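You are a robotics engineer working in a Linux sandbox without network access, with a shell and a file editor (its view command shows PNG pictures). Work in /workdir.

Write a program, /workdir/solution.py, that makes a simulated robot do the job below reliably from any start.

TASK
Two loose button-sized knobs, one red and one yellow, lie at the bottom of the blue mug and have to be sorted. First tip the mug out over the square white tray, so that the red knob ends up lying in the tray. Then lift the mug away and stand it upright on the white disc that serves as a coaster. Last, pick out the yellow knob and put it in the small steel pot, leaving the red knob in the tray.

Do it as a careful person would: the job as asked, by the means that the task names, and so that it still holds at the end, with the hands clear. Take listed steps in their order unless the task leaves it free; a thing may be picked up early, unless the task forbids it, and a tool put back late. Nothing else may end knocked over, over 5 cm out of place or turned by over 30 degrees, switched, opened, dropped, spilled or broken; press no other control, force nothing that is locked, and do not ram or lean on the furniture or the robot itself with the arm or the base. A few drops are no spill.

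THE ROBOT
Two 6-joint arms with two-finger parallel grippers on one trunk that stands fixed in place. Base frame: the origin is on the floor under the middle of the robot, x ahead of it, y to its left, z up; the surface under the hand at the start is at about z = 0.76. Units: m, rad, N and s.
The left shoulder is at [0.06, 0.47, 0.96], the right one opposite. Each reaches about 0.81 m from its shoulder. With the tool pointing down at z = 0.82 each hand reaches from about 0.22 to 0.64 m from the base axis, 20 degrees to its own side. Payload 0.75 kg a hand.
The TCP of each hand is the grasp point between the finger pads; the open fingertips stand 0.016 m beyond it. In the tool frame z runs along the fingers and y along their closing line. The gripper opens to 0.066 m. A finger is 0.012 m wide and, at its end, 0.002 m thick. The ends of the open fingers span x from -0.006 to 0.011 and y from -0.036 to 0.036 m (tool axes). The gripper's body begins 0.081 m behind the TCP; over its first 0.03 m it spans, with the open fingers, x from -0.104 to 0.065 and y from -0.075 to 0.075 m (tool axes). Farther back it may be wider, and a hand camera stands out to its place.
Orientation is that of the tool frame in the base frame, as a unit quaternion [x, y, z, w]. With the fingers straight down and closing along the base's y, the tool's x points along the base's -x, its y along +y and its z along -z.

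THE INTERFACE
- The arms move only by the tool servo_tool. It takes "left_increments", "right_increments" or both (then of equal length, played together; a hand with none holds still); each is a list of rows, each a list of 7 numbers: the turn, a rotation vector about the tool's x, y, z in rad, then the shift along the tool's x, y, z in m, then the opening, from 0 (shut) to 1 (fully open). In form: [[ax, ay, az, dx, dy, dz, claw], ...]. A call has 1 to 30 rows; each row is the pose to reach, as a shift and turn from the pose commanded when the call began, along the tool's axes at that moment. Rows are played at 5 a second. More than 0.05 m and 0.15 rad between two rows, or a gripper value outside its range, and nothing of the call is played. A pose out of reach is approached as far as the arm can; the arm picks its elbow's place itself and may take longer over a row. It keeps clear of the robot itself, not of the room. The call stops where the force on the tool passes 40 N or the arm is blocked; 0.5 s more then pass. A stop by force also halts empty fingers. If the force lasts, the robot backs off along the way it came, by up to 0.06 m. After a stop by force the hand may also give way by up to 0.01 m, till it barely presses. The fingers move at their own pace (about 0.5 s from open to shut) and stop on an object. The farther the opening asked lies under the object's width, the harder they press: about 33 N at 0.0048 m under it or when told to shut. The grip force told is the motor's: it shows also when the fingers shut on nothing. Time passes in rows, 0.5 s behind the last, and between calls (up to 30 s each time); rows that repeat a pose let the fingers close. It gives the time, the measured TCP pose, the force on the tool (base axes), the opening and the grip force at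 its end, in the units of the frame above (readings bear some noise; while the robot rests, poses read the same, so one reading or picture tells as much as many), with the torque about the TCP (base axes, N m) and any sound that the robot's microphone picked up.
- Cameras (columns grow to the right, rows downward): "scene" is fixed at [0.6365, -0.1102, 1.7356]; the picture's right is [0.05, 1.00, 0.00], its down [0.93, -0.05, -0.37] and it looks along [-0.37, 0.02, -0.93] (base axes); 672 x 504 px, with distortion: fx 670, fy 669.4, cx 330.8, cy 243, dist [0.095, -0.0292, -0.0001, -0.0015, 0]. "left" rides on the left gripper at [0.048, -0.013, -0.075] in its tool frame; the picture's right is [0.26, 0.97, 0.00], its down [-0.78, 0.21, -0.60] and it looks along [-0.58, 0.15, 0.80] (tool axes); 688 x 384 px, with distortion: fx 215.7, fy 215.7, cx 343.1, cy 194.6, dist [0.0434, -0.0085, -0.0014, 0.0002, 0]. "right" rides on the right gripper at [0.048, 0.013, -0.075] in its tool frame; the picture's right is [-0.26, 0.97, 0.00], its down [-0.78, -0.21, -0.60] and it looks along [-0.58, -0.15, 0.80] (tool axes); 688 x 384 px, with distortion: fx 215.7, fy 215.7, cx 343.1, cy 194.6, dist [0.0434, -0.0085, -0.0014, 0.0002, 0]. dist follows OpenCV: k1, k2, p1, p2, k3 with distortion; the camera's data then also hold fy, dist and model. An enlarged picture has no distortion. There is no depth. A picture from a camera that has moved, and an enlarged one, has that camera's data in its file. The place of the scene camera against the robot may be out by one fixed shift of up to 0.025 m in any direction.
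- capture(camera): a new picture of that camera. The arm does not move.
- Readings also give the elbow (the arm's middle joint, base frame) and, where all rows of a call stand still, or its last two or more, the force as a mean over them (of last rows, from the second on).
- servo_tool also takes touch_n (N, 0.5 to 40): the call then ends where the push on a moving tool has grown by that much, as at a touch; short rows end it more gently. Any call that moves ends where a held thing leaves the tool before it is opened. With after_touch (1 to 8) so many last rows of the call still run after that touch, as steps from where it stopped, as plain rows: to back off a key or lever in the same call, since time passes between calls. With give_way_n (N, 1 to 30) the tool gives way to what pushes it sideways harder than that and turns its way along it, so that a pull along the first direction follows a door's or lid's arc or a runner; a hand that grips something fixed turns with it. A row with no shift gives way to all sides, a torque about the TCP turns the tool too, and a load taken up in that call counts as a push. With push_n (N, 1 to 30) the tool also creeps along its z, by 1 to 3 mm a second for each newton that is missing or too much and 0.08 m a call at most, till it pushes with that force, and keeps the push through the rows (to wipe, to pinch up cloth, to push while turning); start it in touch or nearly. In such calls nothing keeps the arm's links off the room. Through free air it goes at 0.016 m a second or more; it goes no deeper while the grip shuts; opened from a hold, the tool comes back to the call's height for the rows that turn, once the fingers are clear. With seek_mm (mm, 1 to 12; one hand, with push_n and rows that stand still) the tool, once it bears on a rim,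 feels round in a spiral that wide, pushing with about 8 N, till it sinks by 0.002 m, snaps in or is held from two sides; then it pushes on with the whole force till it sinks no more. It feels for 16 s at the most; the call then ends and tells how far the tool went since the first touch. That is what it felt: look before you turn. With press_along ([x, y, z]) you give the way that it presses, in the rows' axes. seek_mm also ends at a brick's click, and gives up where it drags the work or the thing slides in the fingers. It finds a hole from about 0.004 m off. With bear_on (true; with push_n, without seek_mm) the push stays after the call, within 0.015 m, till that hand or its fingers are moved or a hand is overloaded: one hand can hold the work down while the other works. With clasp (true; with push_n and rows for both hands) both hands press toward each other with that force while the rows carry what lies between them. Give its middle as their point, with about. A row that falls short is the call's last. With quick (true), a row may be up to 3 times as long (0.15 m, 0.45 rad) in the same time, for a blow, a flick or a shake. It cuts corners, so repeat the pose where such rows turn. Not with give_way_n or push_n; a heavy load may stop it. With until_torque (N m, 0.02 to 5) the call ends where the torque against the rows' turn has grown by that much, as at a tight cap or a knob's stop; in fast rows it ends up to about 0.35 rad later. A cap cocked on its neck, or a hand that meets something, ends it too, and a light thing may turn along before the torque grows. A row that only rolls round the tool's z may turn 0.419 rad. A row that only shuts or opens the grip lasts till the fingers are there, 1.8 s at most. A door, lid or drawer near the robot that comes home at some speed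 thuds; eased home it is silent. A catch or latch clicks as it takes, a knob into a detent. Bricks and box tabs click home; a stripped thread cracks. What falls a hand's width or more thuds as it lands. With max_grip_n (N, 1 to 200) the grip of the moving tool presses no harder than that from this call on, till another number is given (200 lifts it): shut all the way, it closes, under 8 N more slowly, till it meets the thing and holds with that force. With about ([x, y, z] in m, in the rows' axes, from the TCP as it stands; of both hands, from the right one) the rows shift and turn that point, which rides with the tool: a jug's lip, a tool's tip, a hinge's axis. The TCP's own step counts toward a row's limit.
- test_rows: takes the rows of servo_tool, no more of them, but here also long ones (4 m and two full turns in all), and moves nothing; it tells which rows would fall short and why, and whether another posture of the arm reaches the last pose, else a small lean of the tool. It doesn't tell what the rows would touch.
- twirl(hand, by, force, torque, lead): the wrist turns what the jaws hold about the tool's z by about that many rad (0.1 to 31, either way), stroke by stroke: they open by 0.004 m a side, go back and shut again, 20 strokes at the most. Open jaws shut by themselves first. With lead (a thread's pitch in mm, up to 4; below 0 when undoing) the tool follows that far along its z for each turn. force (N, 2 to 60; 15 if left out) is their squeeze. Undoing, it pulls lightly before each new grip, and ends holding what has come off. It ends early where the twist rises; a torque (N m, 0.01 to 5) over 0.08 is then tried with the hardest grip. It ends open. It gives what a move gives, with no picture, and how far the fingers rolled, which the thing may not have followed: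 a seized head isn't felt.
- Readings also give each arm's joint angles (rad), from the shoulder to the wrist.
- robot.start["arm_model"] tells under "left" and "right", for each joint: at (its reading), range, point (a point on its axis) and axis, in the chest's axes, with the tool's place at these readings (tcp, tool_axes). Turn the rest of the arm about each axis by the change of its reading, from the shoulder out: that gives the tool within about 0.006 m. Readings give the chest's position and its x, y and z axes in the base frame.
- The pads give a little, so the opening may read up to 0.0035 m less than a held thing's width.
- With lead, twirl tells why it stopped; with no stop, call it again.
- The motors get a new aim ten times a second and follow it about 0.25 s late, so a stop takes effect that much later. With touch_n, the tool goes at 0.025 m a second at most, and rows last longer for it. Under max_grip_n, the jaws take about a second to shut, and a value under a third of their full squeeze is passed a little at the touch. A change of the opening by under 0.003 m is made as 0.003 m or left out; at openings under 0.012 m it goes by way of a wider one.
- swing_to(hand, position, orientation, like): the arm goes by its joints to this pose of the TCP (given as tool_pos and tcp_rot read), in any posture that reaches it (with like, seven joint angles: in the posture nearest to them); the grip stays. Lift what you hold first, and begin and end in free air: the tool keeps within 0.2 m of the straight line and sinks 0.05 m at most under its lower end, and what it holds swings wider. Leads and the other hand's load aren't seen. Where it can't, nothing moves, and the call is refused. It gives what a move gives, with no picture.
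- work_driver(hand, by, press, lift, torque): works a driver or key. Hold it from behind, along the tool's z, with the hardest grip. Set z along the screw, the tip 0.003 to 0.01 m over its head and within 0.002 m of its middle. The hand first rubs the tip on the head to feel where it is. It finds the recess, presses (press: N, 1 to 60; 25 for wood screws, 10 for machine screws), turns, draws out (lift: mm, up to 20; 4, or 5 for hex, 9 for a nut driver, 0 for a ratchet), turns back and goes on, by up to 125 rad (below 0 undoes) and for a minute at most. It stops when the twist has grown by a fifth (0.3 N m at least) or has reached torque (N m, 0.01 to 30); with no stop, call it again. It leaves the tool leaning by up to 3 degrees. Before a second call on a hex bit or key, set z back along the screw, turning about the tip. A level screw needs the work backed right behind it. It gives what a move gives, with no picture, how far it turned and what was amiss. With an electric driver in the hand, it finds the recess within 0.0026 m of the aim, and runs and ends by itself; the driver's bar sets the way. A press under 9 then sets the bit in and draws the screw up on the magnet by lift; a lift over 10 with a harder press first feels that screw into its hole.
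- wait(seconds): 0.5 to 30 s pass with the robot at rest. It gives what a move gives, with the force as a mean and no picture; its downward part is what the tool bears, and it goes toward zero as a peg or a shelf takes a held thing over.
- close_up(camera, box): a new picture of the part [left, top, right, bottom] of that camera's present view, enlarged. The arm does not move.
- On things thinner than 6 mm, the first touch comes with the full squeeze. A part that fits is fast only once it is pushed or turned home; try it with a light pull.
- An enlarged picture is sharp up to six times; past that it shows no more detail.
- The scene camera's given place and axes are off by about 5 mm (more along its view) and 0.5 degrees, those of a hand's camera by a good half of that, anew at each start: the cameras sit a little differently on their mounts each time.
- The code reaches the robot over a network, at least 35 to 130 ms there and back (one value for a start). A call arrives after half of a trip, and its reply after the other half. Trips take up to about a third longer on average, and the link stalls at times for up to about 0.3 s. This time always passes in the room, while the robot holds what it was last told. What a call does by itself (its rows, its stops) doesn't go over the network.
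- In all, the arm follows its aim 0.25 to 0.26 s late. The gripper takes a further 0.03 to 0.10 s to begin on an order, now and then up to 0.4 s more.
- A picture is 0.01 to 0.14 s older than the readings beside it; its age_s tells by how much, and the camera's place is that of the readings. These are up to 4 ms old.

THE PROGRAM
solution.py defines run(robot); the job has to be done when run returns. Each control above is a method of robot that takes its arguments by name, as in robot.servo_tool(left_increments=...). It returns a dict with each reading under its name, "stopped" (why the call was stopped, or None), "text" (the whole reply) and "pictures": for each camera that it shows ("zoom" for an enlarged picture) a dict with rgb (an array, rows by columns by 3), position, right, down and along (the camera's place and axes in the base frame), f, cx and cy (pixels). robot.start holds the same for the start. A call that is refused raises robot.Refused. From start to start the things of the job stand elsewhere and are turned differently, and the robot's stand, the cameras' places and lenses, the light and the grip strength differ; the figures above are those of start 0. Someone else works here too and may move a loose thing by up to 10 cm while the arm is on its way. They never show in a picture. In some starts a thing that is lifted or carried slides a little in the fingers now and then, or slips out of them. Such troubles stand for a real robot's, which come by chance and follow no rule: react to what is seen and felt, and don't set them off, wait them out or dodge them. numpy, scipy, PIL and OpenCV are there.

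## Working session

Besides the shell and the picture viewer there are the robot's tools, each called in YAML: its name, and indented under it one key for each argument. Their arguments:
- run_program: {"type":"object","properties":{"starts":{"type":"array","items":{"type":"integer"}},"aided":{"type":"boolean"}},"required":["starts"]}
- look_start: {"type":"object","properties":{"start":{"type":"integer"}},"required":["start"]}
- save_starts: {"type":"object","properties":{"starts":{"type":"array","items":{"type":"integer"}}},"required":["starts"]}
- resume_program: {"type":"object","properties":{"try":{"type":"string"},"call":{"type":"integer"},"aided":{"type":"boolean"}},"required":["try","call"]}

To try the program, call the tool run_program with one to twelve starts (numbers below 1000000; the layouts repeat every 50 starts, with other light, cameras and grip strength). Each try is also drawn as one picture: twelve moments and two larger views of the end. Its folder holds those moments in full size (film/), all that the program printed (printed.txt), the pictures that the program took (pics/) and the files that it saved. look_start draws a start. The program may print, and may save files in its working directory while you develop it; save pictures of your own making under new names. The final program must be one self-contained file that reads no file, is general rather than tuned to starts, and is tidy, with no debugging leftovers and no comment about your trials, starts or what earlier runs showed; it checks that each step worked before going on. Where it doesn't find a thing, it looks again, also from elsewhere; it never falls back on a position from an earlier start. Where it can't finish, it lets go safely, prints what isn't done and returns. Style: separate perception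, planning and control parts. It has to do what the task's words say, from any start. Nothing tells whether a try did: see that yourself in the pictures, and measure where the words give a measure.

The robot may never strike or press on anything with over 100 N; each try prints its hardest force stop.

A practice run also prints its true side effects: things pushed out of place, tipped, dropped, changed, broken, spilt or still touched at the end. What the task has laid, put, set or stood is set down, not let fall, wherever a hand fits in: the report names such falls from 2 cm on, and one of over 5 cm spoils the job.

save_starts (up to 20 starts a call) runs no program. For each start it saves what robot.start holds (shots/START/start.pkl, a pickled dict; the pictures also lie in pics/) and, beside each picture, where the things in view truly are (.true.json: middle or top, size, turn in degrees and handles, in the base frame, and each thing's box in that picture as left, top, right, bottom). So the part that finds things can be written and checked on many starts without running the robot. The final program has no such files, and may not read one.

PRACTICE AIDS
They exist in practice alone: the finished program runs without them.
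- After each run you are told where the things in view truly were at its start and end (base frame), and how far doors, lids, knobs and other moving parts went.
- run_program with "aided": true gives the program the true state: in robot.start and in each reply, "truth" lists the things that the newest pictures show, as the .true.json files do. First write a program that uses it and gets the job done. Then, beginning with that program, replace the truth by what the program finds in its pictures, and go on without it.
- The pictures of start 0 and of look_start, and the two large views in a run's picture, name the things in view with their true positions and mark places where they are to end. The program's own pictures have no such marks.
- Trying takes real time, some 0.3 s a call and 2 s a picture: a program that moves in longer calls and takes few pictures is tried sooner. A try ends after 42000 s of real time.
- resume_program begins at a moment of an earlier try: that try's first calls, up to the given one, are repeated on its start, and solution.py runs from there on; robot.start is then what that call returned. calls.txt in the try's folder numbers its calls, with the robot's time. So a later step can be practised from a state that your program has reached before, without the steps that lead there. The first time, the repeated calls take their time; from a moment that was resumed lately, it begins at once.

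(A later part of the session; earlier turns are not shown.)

```bash
cd /workdir && sed -n 1,420p dev/src/b_view.py
```

```text
# ======================================================================================
# Perception: pictures, outlines of the things, and a filter that also calibrates the arms
# ======================================================================================

# Kinds of edge. Three are named after what lies on their inner side. RIM is a thin bright line, and
# GLINT such a line in places and a step of either sense in others. The tray's wall shows two steps
# from light to dark: a soft one at its FOOT, and a sharp but often weaker one at its TOP.
LIGHT, BLUE, DARK, RIM, GLINT, FOOT, TOP = range(7)
EDGE_NOISE = 1.5

Reading = namedtuple("Reading", "side joints tool width")
# `odds` is the share of such points at which an edge has to show.
Outline = namedtuple("Outline", "points tangents kinds odds")


class View:
    """One picture, freed of distortion. `reading` is that of the arm that carries the camera."""

    def __init__(self, picture, reading=None):
        self.reading = reading
        self.focal = np.array([picture["f"], picture.get("fy", picture["f"])])
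        self.centre = np.array([picture["cx"], picture["cy"]])
        axes = np.c_[picture["right"], picture["down"], picture["along"]]
        self.camera = pose(Rotation.from_matrix(axes).as_matrix(), picture["position"])
        rgb = picture["rgb"]
        self.size = np.array(rgb.shape[1::-1])
        self.clear = np.ones(rgb.shape[:2], np.uint8)
        if "dist" in picture:
            lens = np.array([[self.focal[0], 0, self.centre[0]], [0, self.focal[1], self.centre[1]], [0, 0, 1]])
            maps = cv2.initUndistortRectifyMap(lens, np.array(picture["dist"]), None, lens, rgb.shape[1::-1], cv2.CV_32FC1)
            rgb = cv2.remap(rgb, *maps, cv2.INTER_CUBIC, borderMode=cv2.BORDER_REPLICATE)
            self.clear = cv2.remap(self.clear, *maps, cv2.INTER_NEAREST)
        self.rgb = cv2.GaussianBlur(rgb.astype(np.float32), (0, 0), 0.7)
        light = self.rgb.mean(axis=2) / 255
        around = cv2.blur(light, (41, 41)) + 0.15
        blue = (self.rgb[..., 2] - self.rgb[..., 0]) / 255 / np.sqrt(around) / 2 - 0.4 * (light - 0.5).clip(0)
        self.channels = {LIGHT: light, FOOT: light, TOP: light, BLUE: blue, GLINT: light / np.sqrt(around),
                         RIM: np.log(self.rgb[..., 0] / 255 + 0.1) / 2}

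    def project(self, points, camera):
        local = (points - camera[:3, 3]) @ camera[:3, :3]
        return local[..., :2] / np.maximum(local[..., 2:], 1e-3) * self.focal + self.centre

    def covered(self, points, camera):
        """A mask of what the convex body round these points covers."""
        mask = np.zeros_like(self.clear)
        depths = (points - camera[:3, 3]) @ camera[:3, 2] - 0.005
        ahead = depths > 0
        if ahead.any():
            shares = depths[ahead, None] / (depths[ahead, None] - depths[~ahead])
            cuts = points[ahead, None] + shares[..., None] * (points[~ahead] - points[ahead, None])
            corners = self.project(np.vstack([points[ahead], cuts.reshape(-1, 3)]), camera)
            cv2.fillConvexPoly(mask, cv2.convexHull(corners.round().astype(np.int32)), 1)
        return mask

    def hide(self, points, camera):
        """Leave a body out of all searches."""
        self.clear &= 1 - self.covered(points, camera)

    def hide_fingers(self, mount):
        """Leave the fingers before a hand's camera out of all searches."""
        for sign, sections in itertools.product((1, -1), (FINGER[:3], FINGER[2:5])):
            self.hide(finger_corners(self.reading.width, sign, sections, 0.002), mount)

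    def balanced(self):
        """The red, green and blue of the picture, as shares of its bright parts."""
        return (self.rgb / np.maximum(np.percentile(self.rgb[self.clear > 0], 90, axis=0), 1)).transpose(2, 0, 1)

    @staticmethod
    def sample(image, pixels):
        grid = np.clip(pixels, -1e4, 1e4).astype(np.float32).reshape(len(pixels), -1, 2)
        smooth = cv2.INTER_NEAREST if image.dtype == np.uint8 else cv2.INTER_LINEAR
        return cv2.remap(image, grid[..., 0], grid[..., 1], smooth).reshape(pixels.shape[:-1] + image.shape[2:])

    def normals(self, points, tangents, camera):
        """The pixels of outline points and the outward normals there."""
        pixels = self.project(points, camera)
        along = unit(self.project(points + 1e-4 * tangents, camera) - pixels)
        return pixels, along[..., ::-1] * [-1, 1]

    def edges(self, outline, camera, reach):
        """Search across an outline for its edges: their pixels, normals, which were found, which could be seen."""
        pixels, normals = self.normals(outline.points, outline.tangents, camera)
        span = int(np.clip(0.006 * self.focal[0] / np.linalg.norm(outline.points - camera[:3, 3], axis=1).min(), 4, 24))
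        steps = np.arange(-2 * reach - 2 * span, 2 * reach + 2 * span + 1) / 2
        probes = pixels[:, None] + steps[:, None] * normals[:, None]
        sideways = (normals[:, ::-1] * [1, -1])[:, None]
        profile, free = np.zeros(probes.shape[:2]), np.zeros(probes.shape[:2], bool)
        for kind in np.unique(outline.kinds):
            rows = outline.kinds == kind
            profile[rows] = np.mean([self.sample(self.channels[kind], probes[rows] + k * sideways[rows])
                                     for k in (-1.5, 0, 1.5)], axis=0)
            free[rows] = self.sample(self.clear, probes[rows]) > 0

        def moved(table, by):
            return table[:, 2 * span + by:len(steps) - 2 * span + by]

        kinds, step = outline.kinds[:, None], moved(profile, -2) - moved(profile, 2)
        ridge = (moved(profile, -1) + moved(profile, 1) - moved(profile, -span) - moved(profile, span)) / 2
        ridge -= 0.3 * np.abs(moved(profile, -span) - moved(profile, span))
        half = max(2, round(0.4 * span))
        rise = moved(profile, 2 - half) - np.max([moved(profile, -by) for by in range(2 + half, 2 * span)], axis=0)
        rim = (rise.clip(0) + (moved(profile, half - 2) - moved(profile, half + 2)).clip(0)) / 1.5
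        strength = np.select([kinds == RIM, kinds == GLINT], [rim, np.maximum(2 * ridge, np.abs(step))], step)
        strength *= moved(free, -span) & moved(free, span)
        # A white thing's border leads from bright to dark, unlike the shadings within it.
        contrast = moved(profile, -2) / (np.abs(np.minimum(moved(profile, 2), moved(profile, 4))) + 0.08)
        # The top of a wall that faces the camera has the foot at a known distance inside it.
        wall = ((pixels - self.project(wall_foot(outline.points, outline.tangents), camera)) * normals).sum(axis=1)[:, None]
        within = self.sample(self.channels[FOOT], probes - (wall * normals)[:, None])
        paired = np.where(wall > 3, (moved(within, -4) - moved(within, 4)).clip(0) + 0.02, 1)
        offsets = steps[2 * span:-2 * span]
        weight = np.select([kinds == LIGHT, kinds == TOP], [contrast, contrast * paired], 1) * np.exp(-0.5 * (offsets / reach) ** 2)
        chosen = (strength * weight).argmax(axis=1)
        peak = (strength * (np.abs(np.arange(len(offsets)) - chosen[:, None]) <= 3)).argmax(axis=1).clip(1, len(offsets) - 2)
        before, top, after = (strength[np.arange(len(peak)), peak + k] for k in (-1, 0, 1))
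        offset = offsets[peak] + 0.5 * np.clip(0.5 * (before - after) / np.minimum(before - 2 * top + after, -1e-6), -1, 1)
        visible = free[:, len(steps) // 2 - span - 2] & free[:, len(steps) // 2 + span + 2] & (outline.kinds != FOOT)
        return pixels + offset[:, None] * normals, normals, visible & (top > 0.025) & (before > 0) & (after > 0), visible


def edge(points, tangents, kind, odds=0.7):
    """An outline of one kind. Seen from the camera, outlines run anticlockwise."""
    return Outline(points, np.broadcast_to(tangents, points.shape), np.full(len(points), kind), np.full(len(points), odds))


def joined(outlines):
    return Outline(*(np.concatenate(parts) for parts in zip(*outlines)))


def placed(outline, p):
    return outline._replace(points=apply(p, outline.points), tangents=outline.tangents @ p[:3, :3].T)


def only(outline, chosen):
    return Outline(*(part[chosen] for part in outline))


def flanks(eye, radius, heights, kind):
    """The two straight sides of a standing cylinder as seen from the eye."""
    distance = np.hypot(*eye[:2])
    if distance < radius + 0.2 * abs(eye[2]) or distance < 1.3 * radius:
        return []
    spread = np.arccos(radius / distance)
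    return [edge(radius * heading(bearing(eye) + s * spread) + heights[:, None] * Z, s * Z, kind) for s in (1, -1)]


def behind_cylinder(points, eye, radius, height):
    """Which points a standing cylinder hides, or shows itself behind."""
    ray = points - eye
    a, b = (ray[:, :2] ** 2).sum(axis=1) + 1e-12, ray[:, :2] @ eye[:2]
    square = b ** 2 - a * (eye[:2] @ eye[:2] - radius ** 2)
    root = np.sqrt(np.maximum(square, 0))
    levels = eye[2] + ray[:, 2] * np.array([(-b - root) / a, (-b + root) / a])
    return (square > 0) & (levels.min(axis=0) < height) & (levels.max(axis=0) > 0)


def wall_foot(points, tangents):
    """Where the tray's floor begins under points of its rim."""
    return points + 0.007 * np.cross(Z, tangents) - 0.025 * Z


def tray_outline(eye):
    parts = []
    for outward in (X, Y, -X, -Y):
        tangent = np.cross(Z, outward)
        top = (TRAY_HALF + 0.0005) * outward + np.linspace(-0.104, 0.104, 18)[:, None] * tangent + (TRAY_HEIGHT - 0.0017) * Z
        parts.append(edge(top, tangent, TOP))
        if eye @ outward < TRAY_HALF - 0.2 * eye[2]:
            parts.append(edge(wall_foot(top[1::2], tangent), tangent, FOOT))
    return joined(parts)


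def disc_outline(eye):
    return edge(*ring(DISC_RADIUS - 0.0013, DISC_HEIGHT, 32), LIGHT)


def pot_outline(eye):
    """The rim, and what shows of the floor: that is bright, unless it mirrors an arm."""
    floor = edge(*ring(POT_RADIUS - 0.0037, POT_FLOOR, 24), LIGHT, 0.3)
    at_rim = floor.points + (eye - floor.points) * (POT_HEIGHT - POT_FLOOR) / (eye[2] - POT_FLOOR)
    rim = edge(*ring(POT_RADIUS - 0.0002, POT_HEIGHT, 36 if np.linalg.norm(eye) > 0.28 else 60), GLINT)
    return joined([rim, only(floor, np.hypot(*at_rim[:, :2].T) < POT_RADIUS - 0.004)])


def mug_body_outline(eye):
    foot = edge(*ring(MUG_RADIUS - 0.0016, 0.002, 24), BLUE)
    faces = (unit(foot.points * [1, 1, 0]) * unit((eye - foot.points) * [1, 1, 0])).sum(axis=1) > 0.3
    return joined([*flanks(eye, MUG_RADIUS - 0.0007, np.linspace(0.01, 0.085, 8), BLUE), mug_mouth_outline(36), only(foot, faces)])


def mug_mouth_outline(count=48):
    """All that shows of the body on a white ground, which its glaze mirrors and its rim merges with."""
    return edge(*ring(MUG_RADIUS - 0.0015, MUG_HEIGHT - 0.0008, count), RIM)


def fallen_mug_outline(eye):
    """The border of the blue side, and the rest of whichever end shows."""
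    parts = flanks(eye, MUG_RADIUS - 0.0007, np.linspace(0.008, 0.087, 12), BLUE)
    for height, outward in ((0.002, -1), (MUG_HEIGHT - 0.001, 1)):
        points, tangents = ring(MUG_RADIUS - 0.001, height, 36)
        sight = unit(eye - points)
        facing = (sight * np.cross(tangents, Z)).sum(axis=1)
        parts += [only(edge(points, -outward * tangents, BLUE), facing > 0.15),
                  only(edge(points, outward * tangents, GLINT, 0.3), (facing <= 0.15) & (outward * sight[:, 2] > 0.3))]
    return joined(parts)


def fallen_attitudes():
    """Ways for the mug to lie or lean on a floor at the origin, short of telling its ends apart."""
    for tilt, count, span in ((0.55, 12, 2 * np.pi), (1.15, 20, 2 * np.pi), (np.pi / 2, 12, np.pi)):
        for direction in np.arange(count) * span / count:
            axes = turn(Z * direction) @ turn(Y * tilt)
            yield pose(axes, (MUG_RADIUS * np.sin(tilt) + TRAY_FLOOR) * Z - MUG_HEIGHT / 2 * axes[:, 2] * [1, 1, 0])


def handle_outline(eye):
    """Both sides of the handle's tube, where the mug's body is not in line with them."""
    middle, tangents = (HANDLE[1:] + HANDLE[:-1]) / 2, unit(np.diff(HANDLE, axis=0))
    middle, tangents = np.vstack([middle, HANDLE[1:-1]]), np.vstack([tangents, unit(HANDLE[2:] - HANDLE[:-2])])
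    across = unit(np.cross(tangents, eye - middle))
    half = np.hypot(0.0065 * across[:, 1], 0.0045 * np.hypot(across[:, 0], across[:, 2]))[:, None]
    sides = joined(edge(middle + s * half * across, s * tangents, BLUE, 0.3) for s in (1, -1))
    return only(sides, ~behind_cylinder(sides.points, eye, MUG_RADIUS + 0.002, MUG_HEIGHT + 0.002))


def fingertip_outline(eye, width):
    """Both fingertips before a light ground, in the tool's frame."""
    parts = []
    for sign in (1, -1):
        corners = finger_corners(width, sign, FINGER[:2])
        seen = ((corners - eye)[:, :2] / (corners - eye)[:, 2:]).astype(np.float32)
        hull = corners[cv2.convexHull(seen, returnPoints=False)[:, 0]]
        for a, b in zip(hull, np.roll(hull, -1, axis=0)):
            if max(a[2], b[2]) > 0:
                steps = np.arange(0.0015, np.linalg.norm(b - a) - 0.001, 0.0015)
                parts.append(edge(a + steps[:, None] * unit(b - a), unit(b - a), LIGHT, 0.85))
    return joined(parts)


OUTLINES = {"tray": tray_outline, "disc": disc_outline, "mug": mug_body_outline, "pot": pot_outline}
RADII = {"tray": TRAY_HALF, "disc": DISC_RADIUS, "pot": POT_RADIUS, "mug": MUG_RADIUS}
# The part of the table that the arms can work on: x, then y.
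WORKSPACE = ((0.18, 0.54), (-0.54, 0.54))


def match(view, pixels, normals, kinds, slack):
    """How well each of many placings of an outline fits the picture, if it may be off by `slack` pixels."""
    across = np.broadcast_to(normals * np.maximum(slack, 2.0), pixels.shape)
    scores = np.zeros(pixels.shape[:2])
    for kind in np.unique(kinds):
        at, step = pixels[:, kinds == kind], across[:, kinds == kind]
        values = np.array([view.sample(view.channels[kind], at + s * step) for s in (-1, -1 / 3, 1 / 3, 1)])
        inner, outer = values[[0, 0, 1, 2]], values[[3, 1, 2, 3]]
        if kind in (LIGHT, FOOT, TOP):
            score = np.log((inner + 0.08) / (outer + 0.08)).clip(-0.6, 0.6) / 0.6 * (inner / 0.45).clip(0, 1)
        elif kind == BLUE:
            score = ((inner - outer) / 0.12).clip(-1, 1) * ((inner + 0.03) / 0.07).clip(0, 1)
        elif kind == DARK:
            score = ((inner - outer) / 0.2).clip(-1, 1)
        elif kind == RIM:
            score = ((values[1:3].max(axis=0) - values[[0, 3]].mean(axis=0)) / 0.12).clip(-1, 1)[None]
        else:
            # An edge of either sense counts, but clutter, which changes along the outline too, does not.
            beside = [view.sample(view.channels[kind], at + s * step[..., ::-1] * [1, -1]) for s in (-1, 1)]
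            score = ((np.abs(inner - outer) - np.abs(beside[0] - beside[1])) / 0.08).clip(-1, 1)
        shows = view.sample(view.clear, at - step) * view.sample(view.clear, at + step)
        scores[:, kinds == kind] = shows * (score[0] + 2 * score.max(axis=0)) / 3
    return scores.sum(axis=1)


def match_shifted(view, camera, outline, shifts, slack):
    """The same for an outline in space at many shifts, with the slack in metres."""
    points = outline.points + shifts[:, None]
    distance = np.linalg.norm(points.mean(axis=1) - camera[:3, 3], axis=1)[:, None, None]
    return match(view, *view.normals(points, outline.tangents, camera), outline.kinds, slack * view.focal[0] / distance)


def candidates(view, camera, shape, attitudes, area, step):
    """The likeliest poses, best first, of a thing that may be in any of these attitudes anywhere in an area of the table."""
    cell = min(0.14, 20 * step)
    axis = np.arange(-cell / 2, cell / 2, step)
    shifts = np.array([(x, y, 0) for x in axis for y in axis])
    middles = [np.linspace(low + cell / 2, high - cell / 2, int(np.ceil((high - low) / cell))) for low, high in area]
    found = []
    for x, y, attitude in itertools.product(*middles, attitudes):
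        place = shifted(attitude, [x, y, TABLE])
        outline = placed(shape(apply(inverse(place), camera[:3, 3])), place)
        scores = match_shifted(view, camera, outline, shifts, step) / len(outline.points)
        found.append((scores.max(), shifted(place, shifts[scores.argmax()])))
    best = []
    for score, place in sorted(found, key=lambda item: -item[0]):
        if score > 0.15 and len(best) < 5 and all(np.linalg.norm((place - other)[:3, 3]) > 0.03 for other in best):
            best.append(place)
    return best


def handle_turn(view, camera, mug):
    """How far the mug has to be turned about its axis for its handle to fit the picture, and how well that then fits."""
    angles, scores = np.arange(-60, 60) * np.pi / 60, []
    for angle in angles:
        place = mug @ pose(turn(Z * angle))
        outline = placed(handle_outline(apply(inverse(place), camera[:3, 3])), place)
        scores.append(match_shifted(view, camera, outline, np.zeros((1, 3)), 0.004)[0] if len(outline.points) else 0)
    return angles[np.argmax(scores)], max(scores)


def blueness(view, camera, mug):
    """How blue the side of a mug in this pose is, point by point, where it shows."""
    points = np.vstack([ring(MUG_RADIUS, height, 24)[0] for height in np.linspace(0.03, 0.085, 4)])
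    facing = (unit(apply(inverse(mug), camera[:3, 3]) - points) * unit(points * [1, 1, 0])).sum(axis=1)
    pixels = view.project(apply(mug, points), camera)[:, None]
    return view.sample(view.channels[BLUE], pixels)[(view.sample(view.clear, pixels) > 0) & (facing[:, None] > 0.3)]


def mouth_score(view, camera, mug):
    """What speaks for a fallen mug's mouth being at this end: the handle's shape, and shadings that the flat foot lacks."""
    mouth = apply(mug, ring(MUG_RADIUS - 0.01, MUG_HEIGHT, 24)[0])
    shades = np.log(view.rgb[(view.covered(mouth, camera) & view.clear) > 0].mean(axis=1) + 10)
    shows = len(shades) > 100 and unit(camera[:3, 3] - mouth.mean(axis=0)) @ mug[:3, 2] > 0.2
    return handle_turn(view, camera, mug)[1] / 6 + (np.clip((shades.std() - 0.18) / 0.08, -1.2, 1.2) if shows else 0) + 3 * mug[2, 2] ** 3


def slopes_of(function, state, free):
    """The derivatives of a function that depends on the entries `free` alone."""
    values = function(state)
    slopes = np.zeros((len(values), len(state)))
    for index in free:
        slopes[:, index] = (function(state + 1e-6 * (np.arange(len(state)) == index)) - values) / 1e-6
    return slopes


def trace(view, shape, viewpoint, guess, prior, covariance, free, swell=0.0003):
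    """Fit a state to the edges in a picture, robustly and under a Gaussian prior; None if it isn't borne out.

    `viewpoint(state)` is the camera's pose in a thing's frame and `shape(eye)` the thing's outline there.
    Only the entries `free` move it. The thing may look larger or smaller than it is by about `swell`.
    """
    state, prior = np.r_[guess, 0], np.r_[prior, 0]
    information = block_diag(np.linalg.inv(covariance), swell ** -2)
    for share in np.linspace(0, 1, 5):
        camera = viewpoint(state[:-1])
        outline = shape(camera[:3, 3])
        if len(outline.points) < 16:
            return None
        scale = view.focal[0] / np.linalg.norm(outline.points - camera[:3, 3], axis=1).mean()
        reach = round(max(7, 0.012 * scale) ** (1 - share) * max(3, 0.003 * scale) ** share)
        pixels, normals, found, visible = view.edges(outline, camera, reach)
        if found.sum() < 16:
            return None

        def errors(trial):
            return ((view.project(outline.points, viewpoint(trial[:-1])) - pixels) * normals).sum(axis=1)[found] + scale * trial[-1]

        for _ in range(3):
            misses, slopes = errors(state), slopes_of(errors, state, [*free, len(state) - 1])
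            weighted = slopes / (1 + (1.5 * misses / reach) ** 2)[:, None] ** 2 / EDGE_NOISE ** 2
            total = information + weighted.T @ slopes
            state = state - np.linalg.solve(total, weighted.T @ misses + information @ (state - prior))
    agreeing, change = (np.abs(errors(state)) < 0.45 * reach).sum(), state - prior
    if agreeing < max(16, outline.odds[visible].sum()) or change @ information @ change > 30:
        return None
    return state[:-1], np.linalg.inv(total)[:-1, :-1]


def held_mug(view, camera, grip):
    """How the mug sits in the fingers now: the tool's pose in its frame, or None. The camera is in the tool's frame."""
    def viewpoint(twist):
        return grip @ inverse(nudged(np.eye(4), twist)) @ camera

    outline = mug_mouth_outline(90)
    twists = [np.array([0, 0, twist, 0, 0, slide]) for twist in np.arange(-8, 9) * 0.045 for slide in np.arange(-5, 16) * 0.002]
    pixels, normals = zip(*(view.normals(outline.points, outline.tangents, viewpoint(twist)) for twist in twists))
    scores = match(view, np.array(pixels), np.array(normals), outline.kinds, 9)
    spreads = np.array([0.01, 0.012, 0.2, 0.002, 0.0015, 0.01])
    for best in np.argsort(-scores)[:4]:
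        result = trace(view, lambda eye: outline, viewpoint, twists[best], np.zeros(6), np.diag(spreads ** 2), range(6))
        if result:
            return viewpoint(result[0]) @ inverse(camera)
    return None


# How a knob can rest on a floor: cap up, cap down, or on its side.
STANCES = ([pose(None, 0.008 * Z), pose(turn(X * np.pi), 0.009 * Z)]
           + [pose(turn(Z * yaw) @ turn(Y * 1.69), 0.0092 * Z) for yaw in np.arange(24) * np.pi / 12])

# Somewhere that knobs may lie: spots on its floor, the border through which they are seen,
# bodies that may hide them, and how well a knob has to fit the picture there.
Area = namedtuple("Area", "spots border screens least_fit", defaults=[0.55])


class Knob:
    """A knob's pose. `yellowness` is the yellow area seen on it less the red, in square millimetres."""

    def __init__(self, place, yellowness):
        self.place, self.yellowness = place, yellowness

    @property
    def centre(self):
        return self.place[:3, 3]

    @property
    def points(self):
        return apply(self.place, KNOB_POINTS)


def silhouette(view, camera, points, count=32):
    """Evenly spaced pixels round the convex body of these points, and the outward normals there."""
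    hull = cv2.convexHull(view.project(points, camera).astype(np.float32))[:, 0]
    hull = np.vstack([hull, hull[:1]])
    lengths = np.r_[0, np.cumsum(np.linalg.norm(np.diff(hull, axis=0), axis=1))]
    pixels = np.array([np.interp(np.arange(count) / count * lengths[-1], lengths, values) for values in hull.T]).T
    return pixels, unit(np.roll(pixels, -1, axis=0) - np.roll(pixels, 1, axis=0))[:, ::-1] * [1, -1]


def fit_knob(view, camera, spot):
    """The pose of a knob near a spot on a floor that fits the picture best, and how well, from 0 to 1."""
    scale = view.focal[0] / np.linalg.norm(spot - camera[:3, 3])
    for step, slack in ((0.0015, 0.0025), (0.0005, 0.0012)):
```

```bash
cd /workdir && sed -n 420,810p dev/src/b_view.py
```

```text
    for step, slack in ((0.0015, 0.0025), (0.0005, 0.0012)):
        shifts = np.array([(x, y, 0) for x in range(-4, 5) for y in range(-4, 5)]) * step
        moves = view.project(spot + shifts, camera) - view.project(spot, camera)
        scores = []
        for stance in STANCES:
            pixels, normals = silhouette(view, camera, apply(stance, KNOB_POINTS) + spot)
            scores.append(match(view, pixels + moves[:, None], normals, np.full(len(pixels), DARK), slack * scale) / len(pixels))
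        stance, shift = np.unravel_index(np.argmax(scores), np.shape(scores))
        spot = spot + shifts[shift]
    return shifted(STANCES[stance], spot), np.max(scores)


def yellowness(view, camera, points):
    """The yellow area less the red within the convex body of these points, in square millimetres."""
    red, green, blue = view.balanced()[:, (view.covered(points, camera) & view.clear) > 0]
    vivid = (red - blue > 0.08) & (red > 1.8 * blue)
    hue = (green - blue)[vivid] / (red - blue)[vivid]
    pixel = (1000 * np.linalg.norm(points.mean(axis=0) - camera[:3, 3]) / view.focal[0]) ** 2
    return pixel * ((hue > 0.45).sum() - (hue < 0.25).sum())


def darkness(view):
    """A channel in which a knob, cap and all, stands out from a light ground and from a dark one."""
    red, _, blue = view.balanced()
    cap = ((red - 1.5 * blue) / (0.5 * blue + 0.1)).clip(0, 1)
    level = view.rgb[..., 2] / 255
    return -np.log(level * (1 - 0.8 * cap) + 0.14 * np.median(level[view.clear > 0]) + 0.008) / 4


def find_knobs(view, camera, area):
    """The knobs that a picture shows in an area, two at the most."""
    view.clear &= view.covered(area.border, camera)
    for body in area.screens:
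        view.hide(body, camera)
    if not view.clear.any():
        return []
    view.channels[DARK] = darkness(view)
    taken = np.zeros_like(view.clear)
    girth = edge(*ring(KNOB_RADIUS, KNOB_HEIGHT / 2, 20), DARK)
    scores, knobs = match_shifted(view, camera, girth, area.spots, 0.005) / len(girth.points), []
    for _ in range(5):
        if len(knobs) == 2 or scores.max() < 0.2:
            break
        spot = area.spots[scores.argmax()]
        scores[np.linalg.norm(area.spots - spot, axis=1) < 0.012] = 0
        place, score = fit_knob(view, camera, spot)
        shape = view.covered(apply(place, KNOB_POINTS), camera)
        if score > area.least_fit and (shape & taken).sum() < 0.4 * shape.sum():
            taken |= shape
            knobs.append(Knob(place, yellowness(view, camera, apply(place, 1.1 * KNOB_POINTS))))
    return knobs


class World:
    """A Kalman filter over the things' places and over what the arms and cameras misread.

    A thing has x, y and yaw. A fallen mug also has a `lean`: a level rotation vector, and its foot's height.
    Each arm has joint offsets, a shift of its foot, a misplacement of its camera, and a `drift`:
    the rest of its error, which holds only near the posture in which it was seen.
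    """

    DRIFT = np.r_[np.full(3, 0.006), np.full(3, 0.002)]
    UNKNOWN = np.array([0.05, 0.05, 0.5])
    LEAN = np.array([0.2, 0.2, 0.01])

    def __init__(self):
        spreads = {"scene": np.r_[np.full(3, 0.01), np.full(3, 0.015)], **{name: self.UNKNOWN for name in OUTLINES}}
        spreads["lean"] = self.LEAN
        for side in SHOULDER:
            spreads[side, "joints"] = np.array([0.02, 0.015, 0.015, 0.05, 0.035, 0.05])
            spreads[side, "foot"] = np.full(3, 0.003)
            spreads[side, "mount"] = np.r_[np.full(3, 0.005), np.full(3, 0.003)]
            spreads[side, "drift"] = self.DRIFT
        ends = np.cumsum([len(s) for s in spreads.values()])
        self.slots = {key: np.arange(end - len(s), end) for (key, s), end in zip(spreads.items(), ends)}
        self.state = np.zeros(ends[-1])
        self.covariance = np.diag(np.concatenate(list(spreads.values())) ** 2)
        self.known = set()
        # The cameras that have seen each thing at its present place.
        self.witnesses = {name: set() for name in OUTLINES}
        self.handle_known = False
        # Whether the mug may have fallen over, and the evidence that its ends have then been told apart rightly.
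        self.mug_handled, self.mouth_evidence = False, 0.0
        # The knobs that lie in the open, in the tray or on the table.
        self.knobs = []
        # From where to where in x the table is known to be there and free of devices.
        self.free_span = [np.inf, -np.inf]
        self.seen_from = {side: np.zeros(6) for side in SHOULDER}

    # ---- what the estimate says ----

    def thing(self, name, state=None):
        state = self.state if state is None else state
        x, y, yaw = state[self.slots[name]]
        if name == "mug" and self.mug_fallen:
            *lean, height = state[self.slots["lean"]]
            return pose(turn([*lean, 0]) @ turn(Z * yaw), [x, y, height])
        return upright([x, y, self.level([x, y]) if name == "mug" else TABLE], yaw)

    @property
    def mug_fallen(self):
        return bool(self.state[self.slots["lean"]].any())

    def place(self, name):
        return self.thing(name)[:3, 3]

    def in_tray(self, point):
        x, y, yaw = self.state[self.slots["tray"]]
        offset = (point[0] - x + 1j * (point[1] - y)) * np.exp(-1j * yaw)
        return "tray" in self.known and max(abs(offset.real), abs(offset.imag)) < TRAY_HALF

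    def on_disc(self, point):
        return "disc" in self.known and np.hypot(*(point[:2] - self.state[self.slots["disc"][:2]])) < DISC_RADIUS

    def level(self, point):
        """The height of the surface under a point."""
        return TABLE + TRAY_FLOOR * self.in_tray(point) + DISC_HEIGHT * self.on_disc(point)

    def inside(self, name):
        """The area within the tray, the pot or the mug."""
        axis = np.arange(-0.108, 0.109, 0.003)
        grid = np.array([(x, y, 0) for x in axis for y in axis])
        if name == "tray":
            spots = grid + TRAY_FLOOR * Z
            border = np.array([(x, y, TRAY_HEIGHT) for x in (-0.117, 0.117) for y in (-0.117, 0.117)])
        else:
            floor, top = (POT_FLOOR, POT_HEIGHT) if name == "pot" else (MUG_FLOOR, MUG_HEIGHT)
            spots, border = grid[np.hypot(*grid[:, :2].T) < RADII[name] - 0.011] + floor * Z, ring(RADII[name] - 0.003, top, 24)[0]
        return Area(apply(self.thing(name), spots), apply(self.thing(name), border), self.screens() if name == "tray" else [])

    def screens(self):
        """Points round the mug and round the pot."""
        return [apply(self.thing(name), body) for name, body in (("mug", MUG_POINTS), ("pot", POT_POINTS)) if name in self.known]

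    def on_table(self, middle, half):
        """A square area of the bare table."""
        axis = np.arange(-half, half, 0.003)
        spots = np.array([(middle[0] + x, middle[1] + y, TABLE) for x in axis for y in axis])
        bare = np.abs(apply(inverse(self.thing("tray")), spots)[:, :2]).max(axis=1) > TRAY_HALF + 0.007
        for name in self.known & {"mug", "pot"}:
            bare &= np.hypot(*(spots - self.place(name))[:, :2].T) > RADII[name] + 0.007
        corners = np.array([(x, y, 0) for x in (-1, 1) for y in (-1, 1)]) * (half + 0.02)
        return Area(spots[bare & (spots[:, 0] < self.free_span[1])], corners + [*middle[:2], TABLE], self.screens())

    def around(self, knob):
        """The area close round a knob."""
        area = self.inside("tray") if self.in_tray(knob.centre) else self.on_table(knob.centre, 0.04)
        return area._replace(spots=area.spots[np.linalg.norm(area.spots - knob.centre, axis=1) < 0.04], least_fit=0.42)

    def drift_share(self, side, joints):
        return np.exp(-(np.linalg.norm(joints - self.seen_from[side]) / 1.0) ** 2)

    def true_tool(self, side, joints, state=None):
        state = self.state if state is None else state
        tool = shifted(tool_at(side, joints + state[self.slots[side, "joints"]]), state[self.slots[side, "foot"]])
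        return nudged(tool, self.drift_share(side, joints) * state[self.slots[side, "drift"]])

    def joints_for(self, side, tool, near):
        """The joint readings, nearest to `near`, at which the tool truly has this pose; None if out of reach."""
        offsets = self.state[self.slots[side, "joints"]]
        joints = near
        for _ in range(2):
            drift = self.drift_share(side, joints) * self.state[self.slots[side, "drift"]]
            options = postures(side, shifted(nudged(tool, -drift), -self.state[self.slots[side, "foot"]]))
            if not options:
                return None
            joints = min((near + wrap(q - offsets - near) for q in options), key=lambda q: np.abs(q - near).sum())
        return joints

    def camera(self, view, state=None):
        state = self.state if state is None else state
        if view.reading is None:
            return nudged(view.camera, state[self.slots["scene"]])
        return self.true_tool(*view.reading[:2], state) @ self.mount(view, state)

    def mount(self, view, state=None):
        """A hand camera's pose in its tool's frame."""
        state = self.state if state is None else state
        return nudged(inverse(view.reading.tool) @ view.camera, state[self.slots[view.reading.side, "mount"]])

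    # ---- changing the estimate ----

    def reset(self, slots, values, spreads):
        self.state[slots] = values
        self.covariance[slots, :] = self.covariance[:, slots] = 0
        self.covariance[slots, slots] = np.square(spreads)

    def assume(self, name, place, spread=UNKNOWN):
        """Put a thing in a pose, forgetting all that was known of it."""
        lean = unit(np.cross(Z, place[:3, 2])) * np.arccos(min(1.0, place[2, 2]))
        if name == "mug":
            self.mouth_evidence *= self.thing(name)[:2, 2] @ place[:2, 2]
            self.reset(self.slots["lean"], [*lean[:2], place[2, 3]] if np.linalg.norm(lean) > 0.1 else 0, self.LEAN)
        self.reset(self.slots[name], [*place[:2, 3], bearing(turn(-lean) @ place[:3, 0])], spread)
        self.known.add(name)
        self.witnesses[name] = set()

    def widen_free_span(self):
        """Where things stand, the table is free."""
        for name in self.known:
            x = apply(self.thing(name), OUTLINES[name](Z).points)[:, 0]
            self.free_span = [min(self.free_span[0], x.min()), max(self.free_span[1], x.max() + 0.005)]

    def age(self, view):
        """Let the drift fade with the change of posture, and allow that the things have crept."""
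        for name in self.known:
            self.covariance[self.slots[name], self.slots[name]] += np.square([0.001, 0.001, 0.008])
        if view.reading is not None:
            side, joints = view.reading[:2]
            slots, share = self.slots[side, "drift"], self.drift_share(side, joints)
            self.state[slots] *= share
            self.covariance[slots, :] *= share
            self.covariance[:, slots] *= share
            self.covariance[slots, slots] += (1.02 - share ** 2) * self.DRIFT ** 2
            self.seen_from[side] = joints

    def outline(self, name, eye, state):
        """A thing's outline for an eye in its own frame, without what the mug or the pot hides of it."""
        place = self.thing(name, state)
        if name == "mug" and self.mug_fallen:
            return fallen_mug_outline(eye)
        outline = mug_mouth_outline() if name == "mug" and place[2, 3] > TABLE else OUTLINES[name](eye)
        if name == "mug" and self.handle_known:
            outline = joined([outline, handle_outline(eye)])
        shows = np.ones(len(outline.points), bool)
        for other, height in (("mug", MUG_HEIGHT), ("pot", POT_HEIGHT)):
            if other != name and other in self.known:
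                foot = self.thing(other, state)[:3, 3]
                points, origin = apply(place, outline.points) - foot, apply(place, eye) - foot
                farther = np.hypot(*(points - origin)[:, :2].T) > np.hypot(*origin[:2]) - RADII[other]
                shows &= ~(farther & behind_cylinder(points, origin, RADII[other] + 0.004, height + 0.004))
        return only(outline, shows)

    def involved(self, view, names):
        """The entries of the state that bear on where these things show in a view."""
        keys = ["scene"] if view.reading is None else [(view.reading.side, k) for k in ("joints", "foot", "mount", "drift")]
        return np.concatenate([self.slots[key] for key in keys + list(names) + ["lean"] * ("mug" in names and self.mug_fallen)])

    def align(self, view, names):
        """A first guess of the state, by trying out the three ways in which the picture is least certain."""
        camera, parts = self.camera(view), {}
        for name in names:
            outline = self.outline(name, apply(inverse(self.thing(name)), camera[:3, 3]), self.state)
            pixels = view.project(apply(self.thing(name), outline.points), camera)
            parts[name] = only(outline, (np.abs(pixels - view.centre) < 0.55 * view.size).all(axis=1))
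        if sum(len(part.points) for part in parts.values()) < 16:
            return self.state
        whole = joined(placed(part, self.thing(name)) for name, part in parts.items())

        def shown(state):
            return view.project(np.vstack([apply(self.thing(n, state), p.points) for n, p in parts.items()]), self.camera(view, state)).ravel()

        root = np.linalg.cholesky(self.covariance)
        ways, sizes, mixes = np.linalg.svd(slopes_of(shown, self.state, self.involved(view, names)) @ root, full_matrices=False)
        spreads = sizes[:3] / np.sqrt(len(whole.points))
        slack = max(4.0, 0.3 * np.prod(spreads) ** (1 / 3))
        grid = np.array(list(itertools.product(*(np.arange(-n, n + 1) * slack / s for s in spreads for n in [int(3.3 * s / slack)]))))
        pixels, normals = view.normals(whole.points, whole.tangents, camera)
        placings = pixels + (grid * sizes[:3] @ ways[:, :3].T).reshape(len(grid), -1, 2)
        scores = match(view, placings, normals, whole.kinds, slack) - 0.3 * (grid ** 2).sum(axis=1)
        return self.state + root @ (grid[scores.argmax()] @ mixes[:3])

    def fit(self, view, name, state):
        """Fit a thing to a picture, from a guess of the state. Keeps the result, and says so, if it is borne out."""
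        result = trace(view, lambda eye: self.outline(name, eye, state),
                       lambda trial: inverse(self.thing(name, trial)) @ self.camera(view, trial),
                       state, self.state, self.covariance, self.involved(view, [name]), 0.001 if name == "disc" else 0.0003)
        if result and name == "mug" and self.mug_handled and not self.witnesses[name]:
            blue = blueness(view, self.camera(view, result[0]), self.thing(name, result[0])) > -0.02
            if blue.sum() < max(0.7 * len(blue) - 4, 20 * self.mug_fallen):
                return False
        if result:
            self.state, self.covariance = result
            self.witnesses[name].add(view.reading and view.reading.side)
        return bool(result)

    def fit_fingers(self, view):
        """Learn how a hand's camera sits from where the fingertips show in it; tells whether they did."""
        slots = self.slots[view.reading.side, "mount"]
        outline = fingertip_outline(self.mount(view)[:3, 3], view.reading.width)
        guesses = np.tile(self.state, (121, 1))
        guesses[:, slots[3:5]] = list(itertools.product(np.linspace(-0.01, 0.01, 11), repeat=2))
        pixels, normals = zip(*(view.normals(outline.points, outline.tangents, self.mount(view, guess)) for guess in guesses))
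        best = guesses[match(view, np.array(pixels), np.array(normals), outline.kinds, 5).argmax()]
        result = trace(view, lambda eye: fingertip_outline(eye, view.reading.width), lambda trial: self.mount(view, trial),
                       best, self.state, self.covariance, slots, 0.0001)
        if result:
            self.state, self.covariance = result
        return bool(result)

    def plausible(self, name, place):
        """Whether a thing can stand there: only the mug may stand on the tray or the disc."""
        others = [other for other in self.known - {name} if {name, other} not in ({"mug", "tray"}, {"mug", "disc"})]
        return all(np.hypot(*(place[:2] - self.place(other)[:2])) > 0.75 * (RADII[name] + RADII[other]) for other in others)

    def search(self, view, name):
        """Look for a thing round about where it stood or, if that isn't sure, all over the table."""
        nearby = self.place(name)[:2, None] + [-0.14, 0.14]
        area = nearby if name in self.known and len(self.witnesses[name]) > 1 else WORKSPACE
        if name == "pot" and "disc" in self.known:
            # The disc's edge would pass for the pot's rim.
            view = copy.deepcopy(view)
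            view.hide(apply(self.thing("disc"), ring(DISC_RADIUS + 0.005, 0, 24)[0]), self.camera(view))
        attitudes = [pose(turn(Z * yaw)) for yaw in np.arange(12 if name == "tray" else 1) * np.pi / 24]
        places = candidates(view, self.camera(view), OUTLINES[name], attitudes, area, {"tray": 0.01, "disc": 0.005}.get(name, 0.003))
        if name == "mug" and self.mug_handled:
            places += candidates(view, self.camera(view), fallen_mug_outline, fallen_attitudes(), nearby, 0.006)
        for place in places:
            if self.plausible(name, place[:3, 3]):
                trial = copy.deepcopy(self)
                trial.assume(name, place)
                trial.handle_known &= name != "mug"
                if trial.fit(view, name, trial.state) and (name != "mug" or trial.in_view(view, name)):
                    trial.knobs = self.knobs
                    vars(self).update(vars(trial))
                    return True
        return False

    def find_handle(self, view):
        """Turn the mug to where its handle shows."""
        angle, score = handle_turn(view, self.camera(view), self.thing("mug"))
        slot = self.slots["mug"][2:]
        if score > 4 and not (self.handle_known and abs(angle) < 0.15):
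            self.reset(slot, self.state[slot] + angle, 0.1)
            self.handle_known = True
            self.fit(view, "mug", self.state)
        return score > 4

    def find_mouth(self, view):
        """Turn a fallen mug end for end if the pictures speak for that; tells whether its ends are known."""
        camera, mug = self.camera(view), self.thing("mug")
        other = mug @ pose(turn(X * np.pi), MUG_HEIGHT * Z)
        self.mouth_evidence += mouth_score(view, camera, mug) - mouth_score(view, camera, other)
        if self.mouth_evidence < 0:
            self.assume("mug", other)
            self.fit(view, "mug", self.state)
        self.find_handle(view)
        return self.mouth_evidence > 1

    def note_knobs(self, found):
        """Take in the knobs that a picture shows; returns those that they are taken for."""
        noted = []
        for new in found:
            old = min(self.knobs, key=lambda knob: np.linalg.norm(knob.centre - new.centre), default=None)
            if old is None or old in noted or np.linalg.norm(old.centre - new.centre) > 0.014:
                self.knobs.append(new)
                noted.append(new)
            else:
                old.place, old.yellowness = new.place, old.yellowness + new.yellowness
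                noted.append(old)
        self.knobs = [knob for knob in self.knobs
                      if knob in noted or all(np.linalg.norm(knob.centre - other.centre) > 0.012 for other in noted)]
        return noted

    def in_view(self, view, name):
        camera, place = self.camera(view), self.thing(name)
        points = apply(place, MUG_BODY if name == "mug" else OUTLINES[name](Z).points)
        return view.sample(view.clear, view.project(points, camera)[:, None]).mean() > 0.5

    def recognise(self, view):
        """Fit the known things one by one, beginning with the one that lets most of them fit. Returns their names."""
        names = [name for name in OUTLINES if name in self.known]
        guess, best, most = self.align(view, names), self, set()
        for first in names:
            trial = copy.deepcopy(self)
            if trial.fit(view, first, guess):
                seen = {first}
                for name in 2 * names:
                    if name not in seen and trial.fit(view, name, trial.align(view, [name])):
                        seen.add(name)
                if len(seen) > len(most):
                    best, most = trial, seen
                if not any(trial.in_view(view, name) for name in self.known - seen):
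                    break
        self.state, self.covariance, self.witnesses = best.state, best.covariance, best.witnesses
        return most

    def observe(self, view, wanted=()):
        """Update from a picture; the `wanted` things are searched for if they aren't where they were.

        Returns the names of what was seen, and "turn" if it showed which way the mug is turned.
        """
        self.age(view)
        seen = self.recognise(view)
        seen.update(name for name in OUTLINES if name in set(wanted) - seen and self.search(view, name))
        if "mug" in seen and (self.find_mouth(view) if self.mug_fallen else self.find_handle(view)):
            seen.add("turn")
        return seen
```

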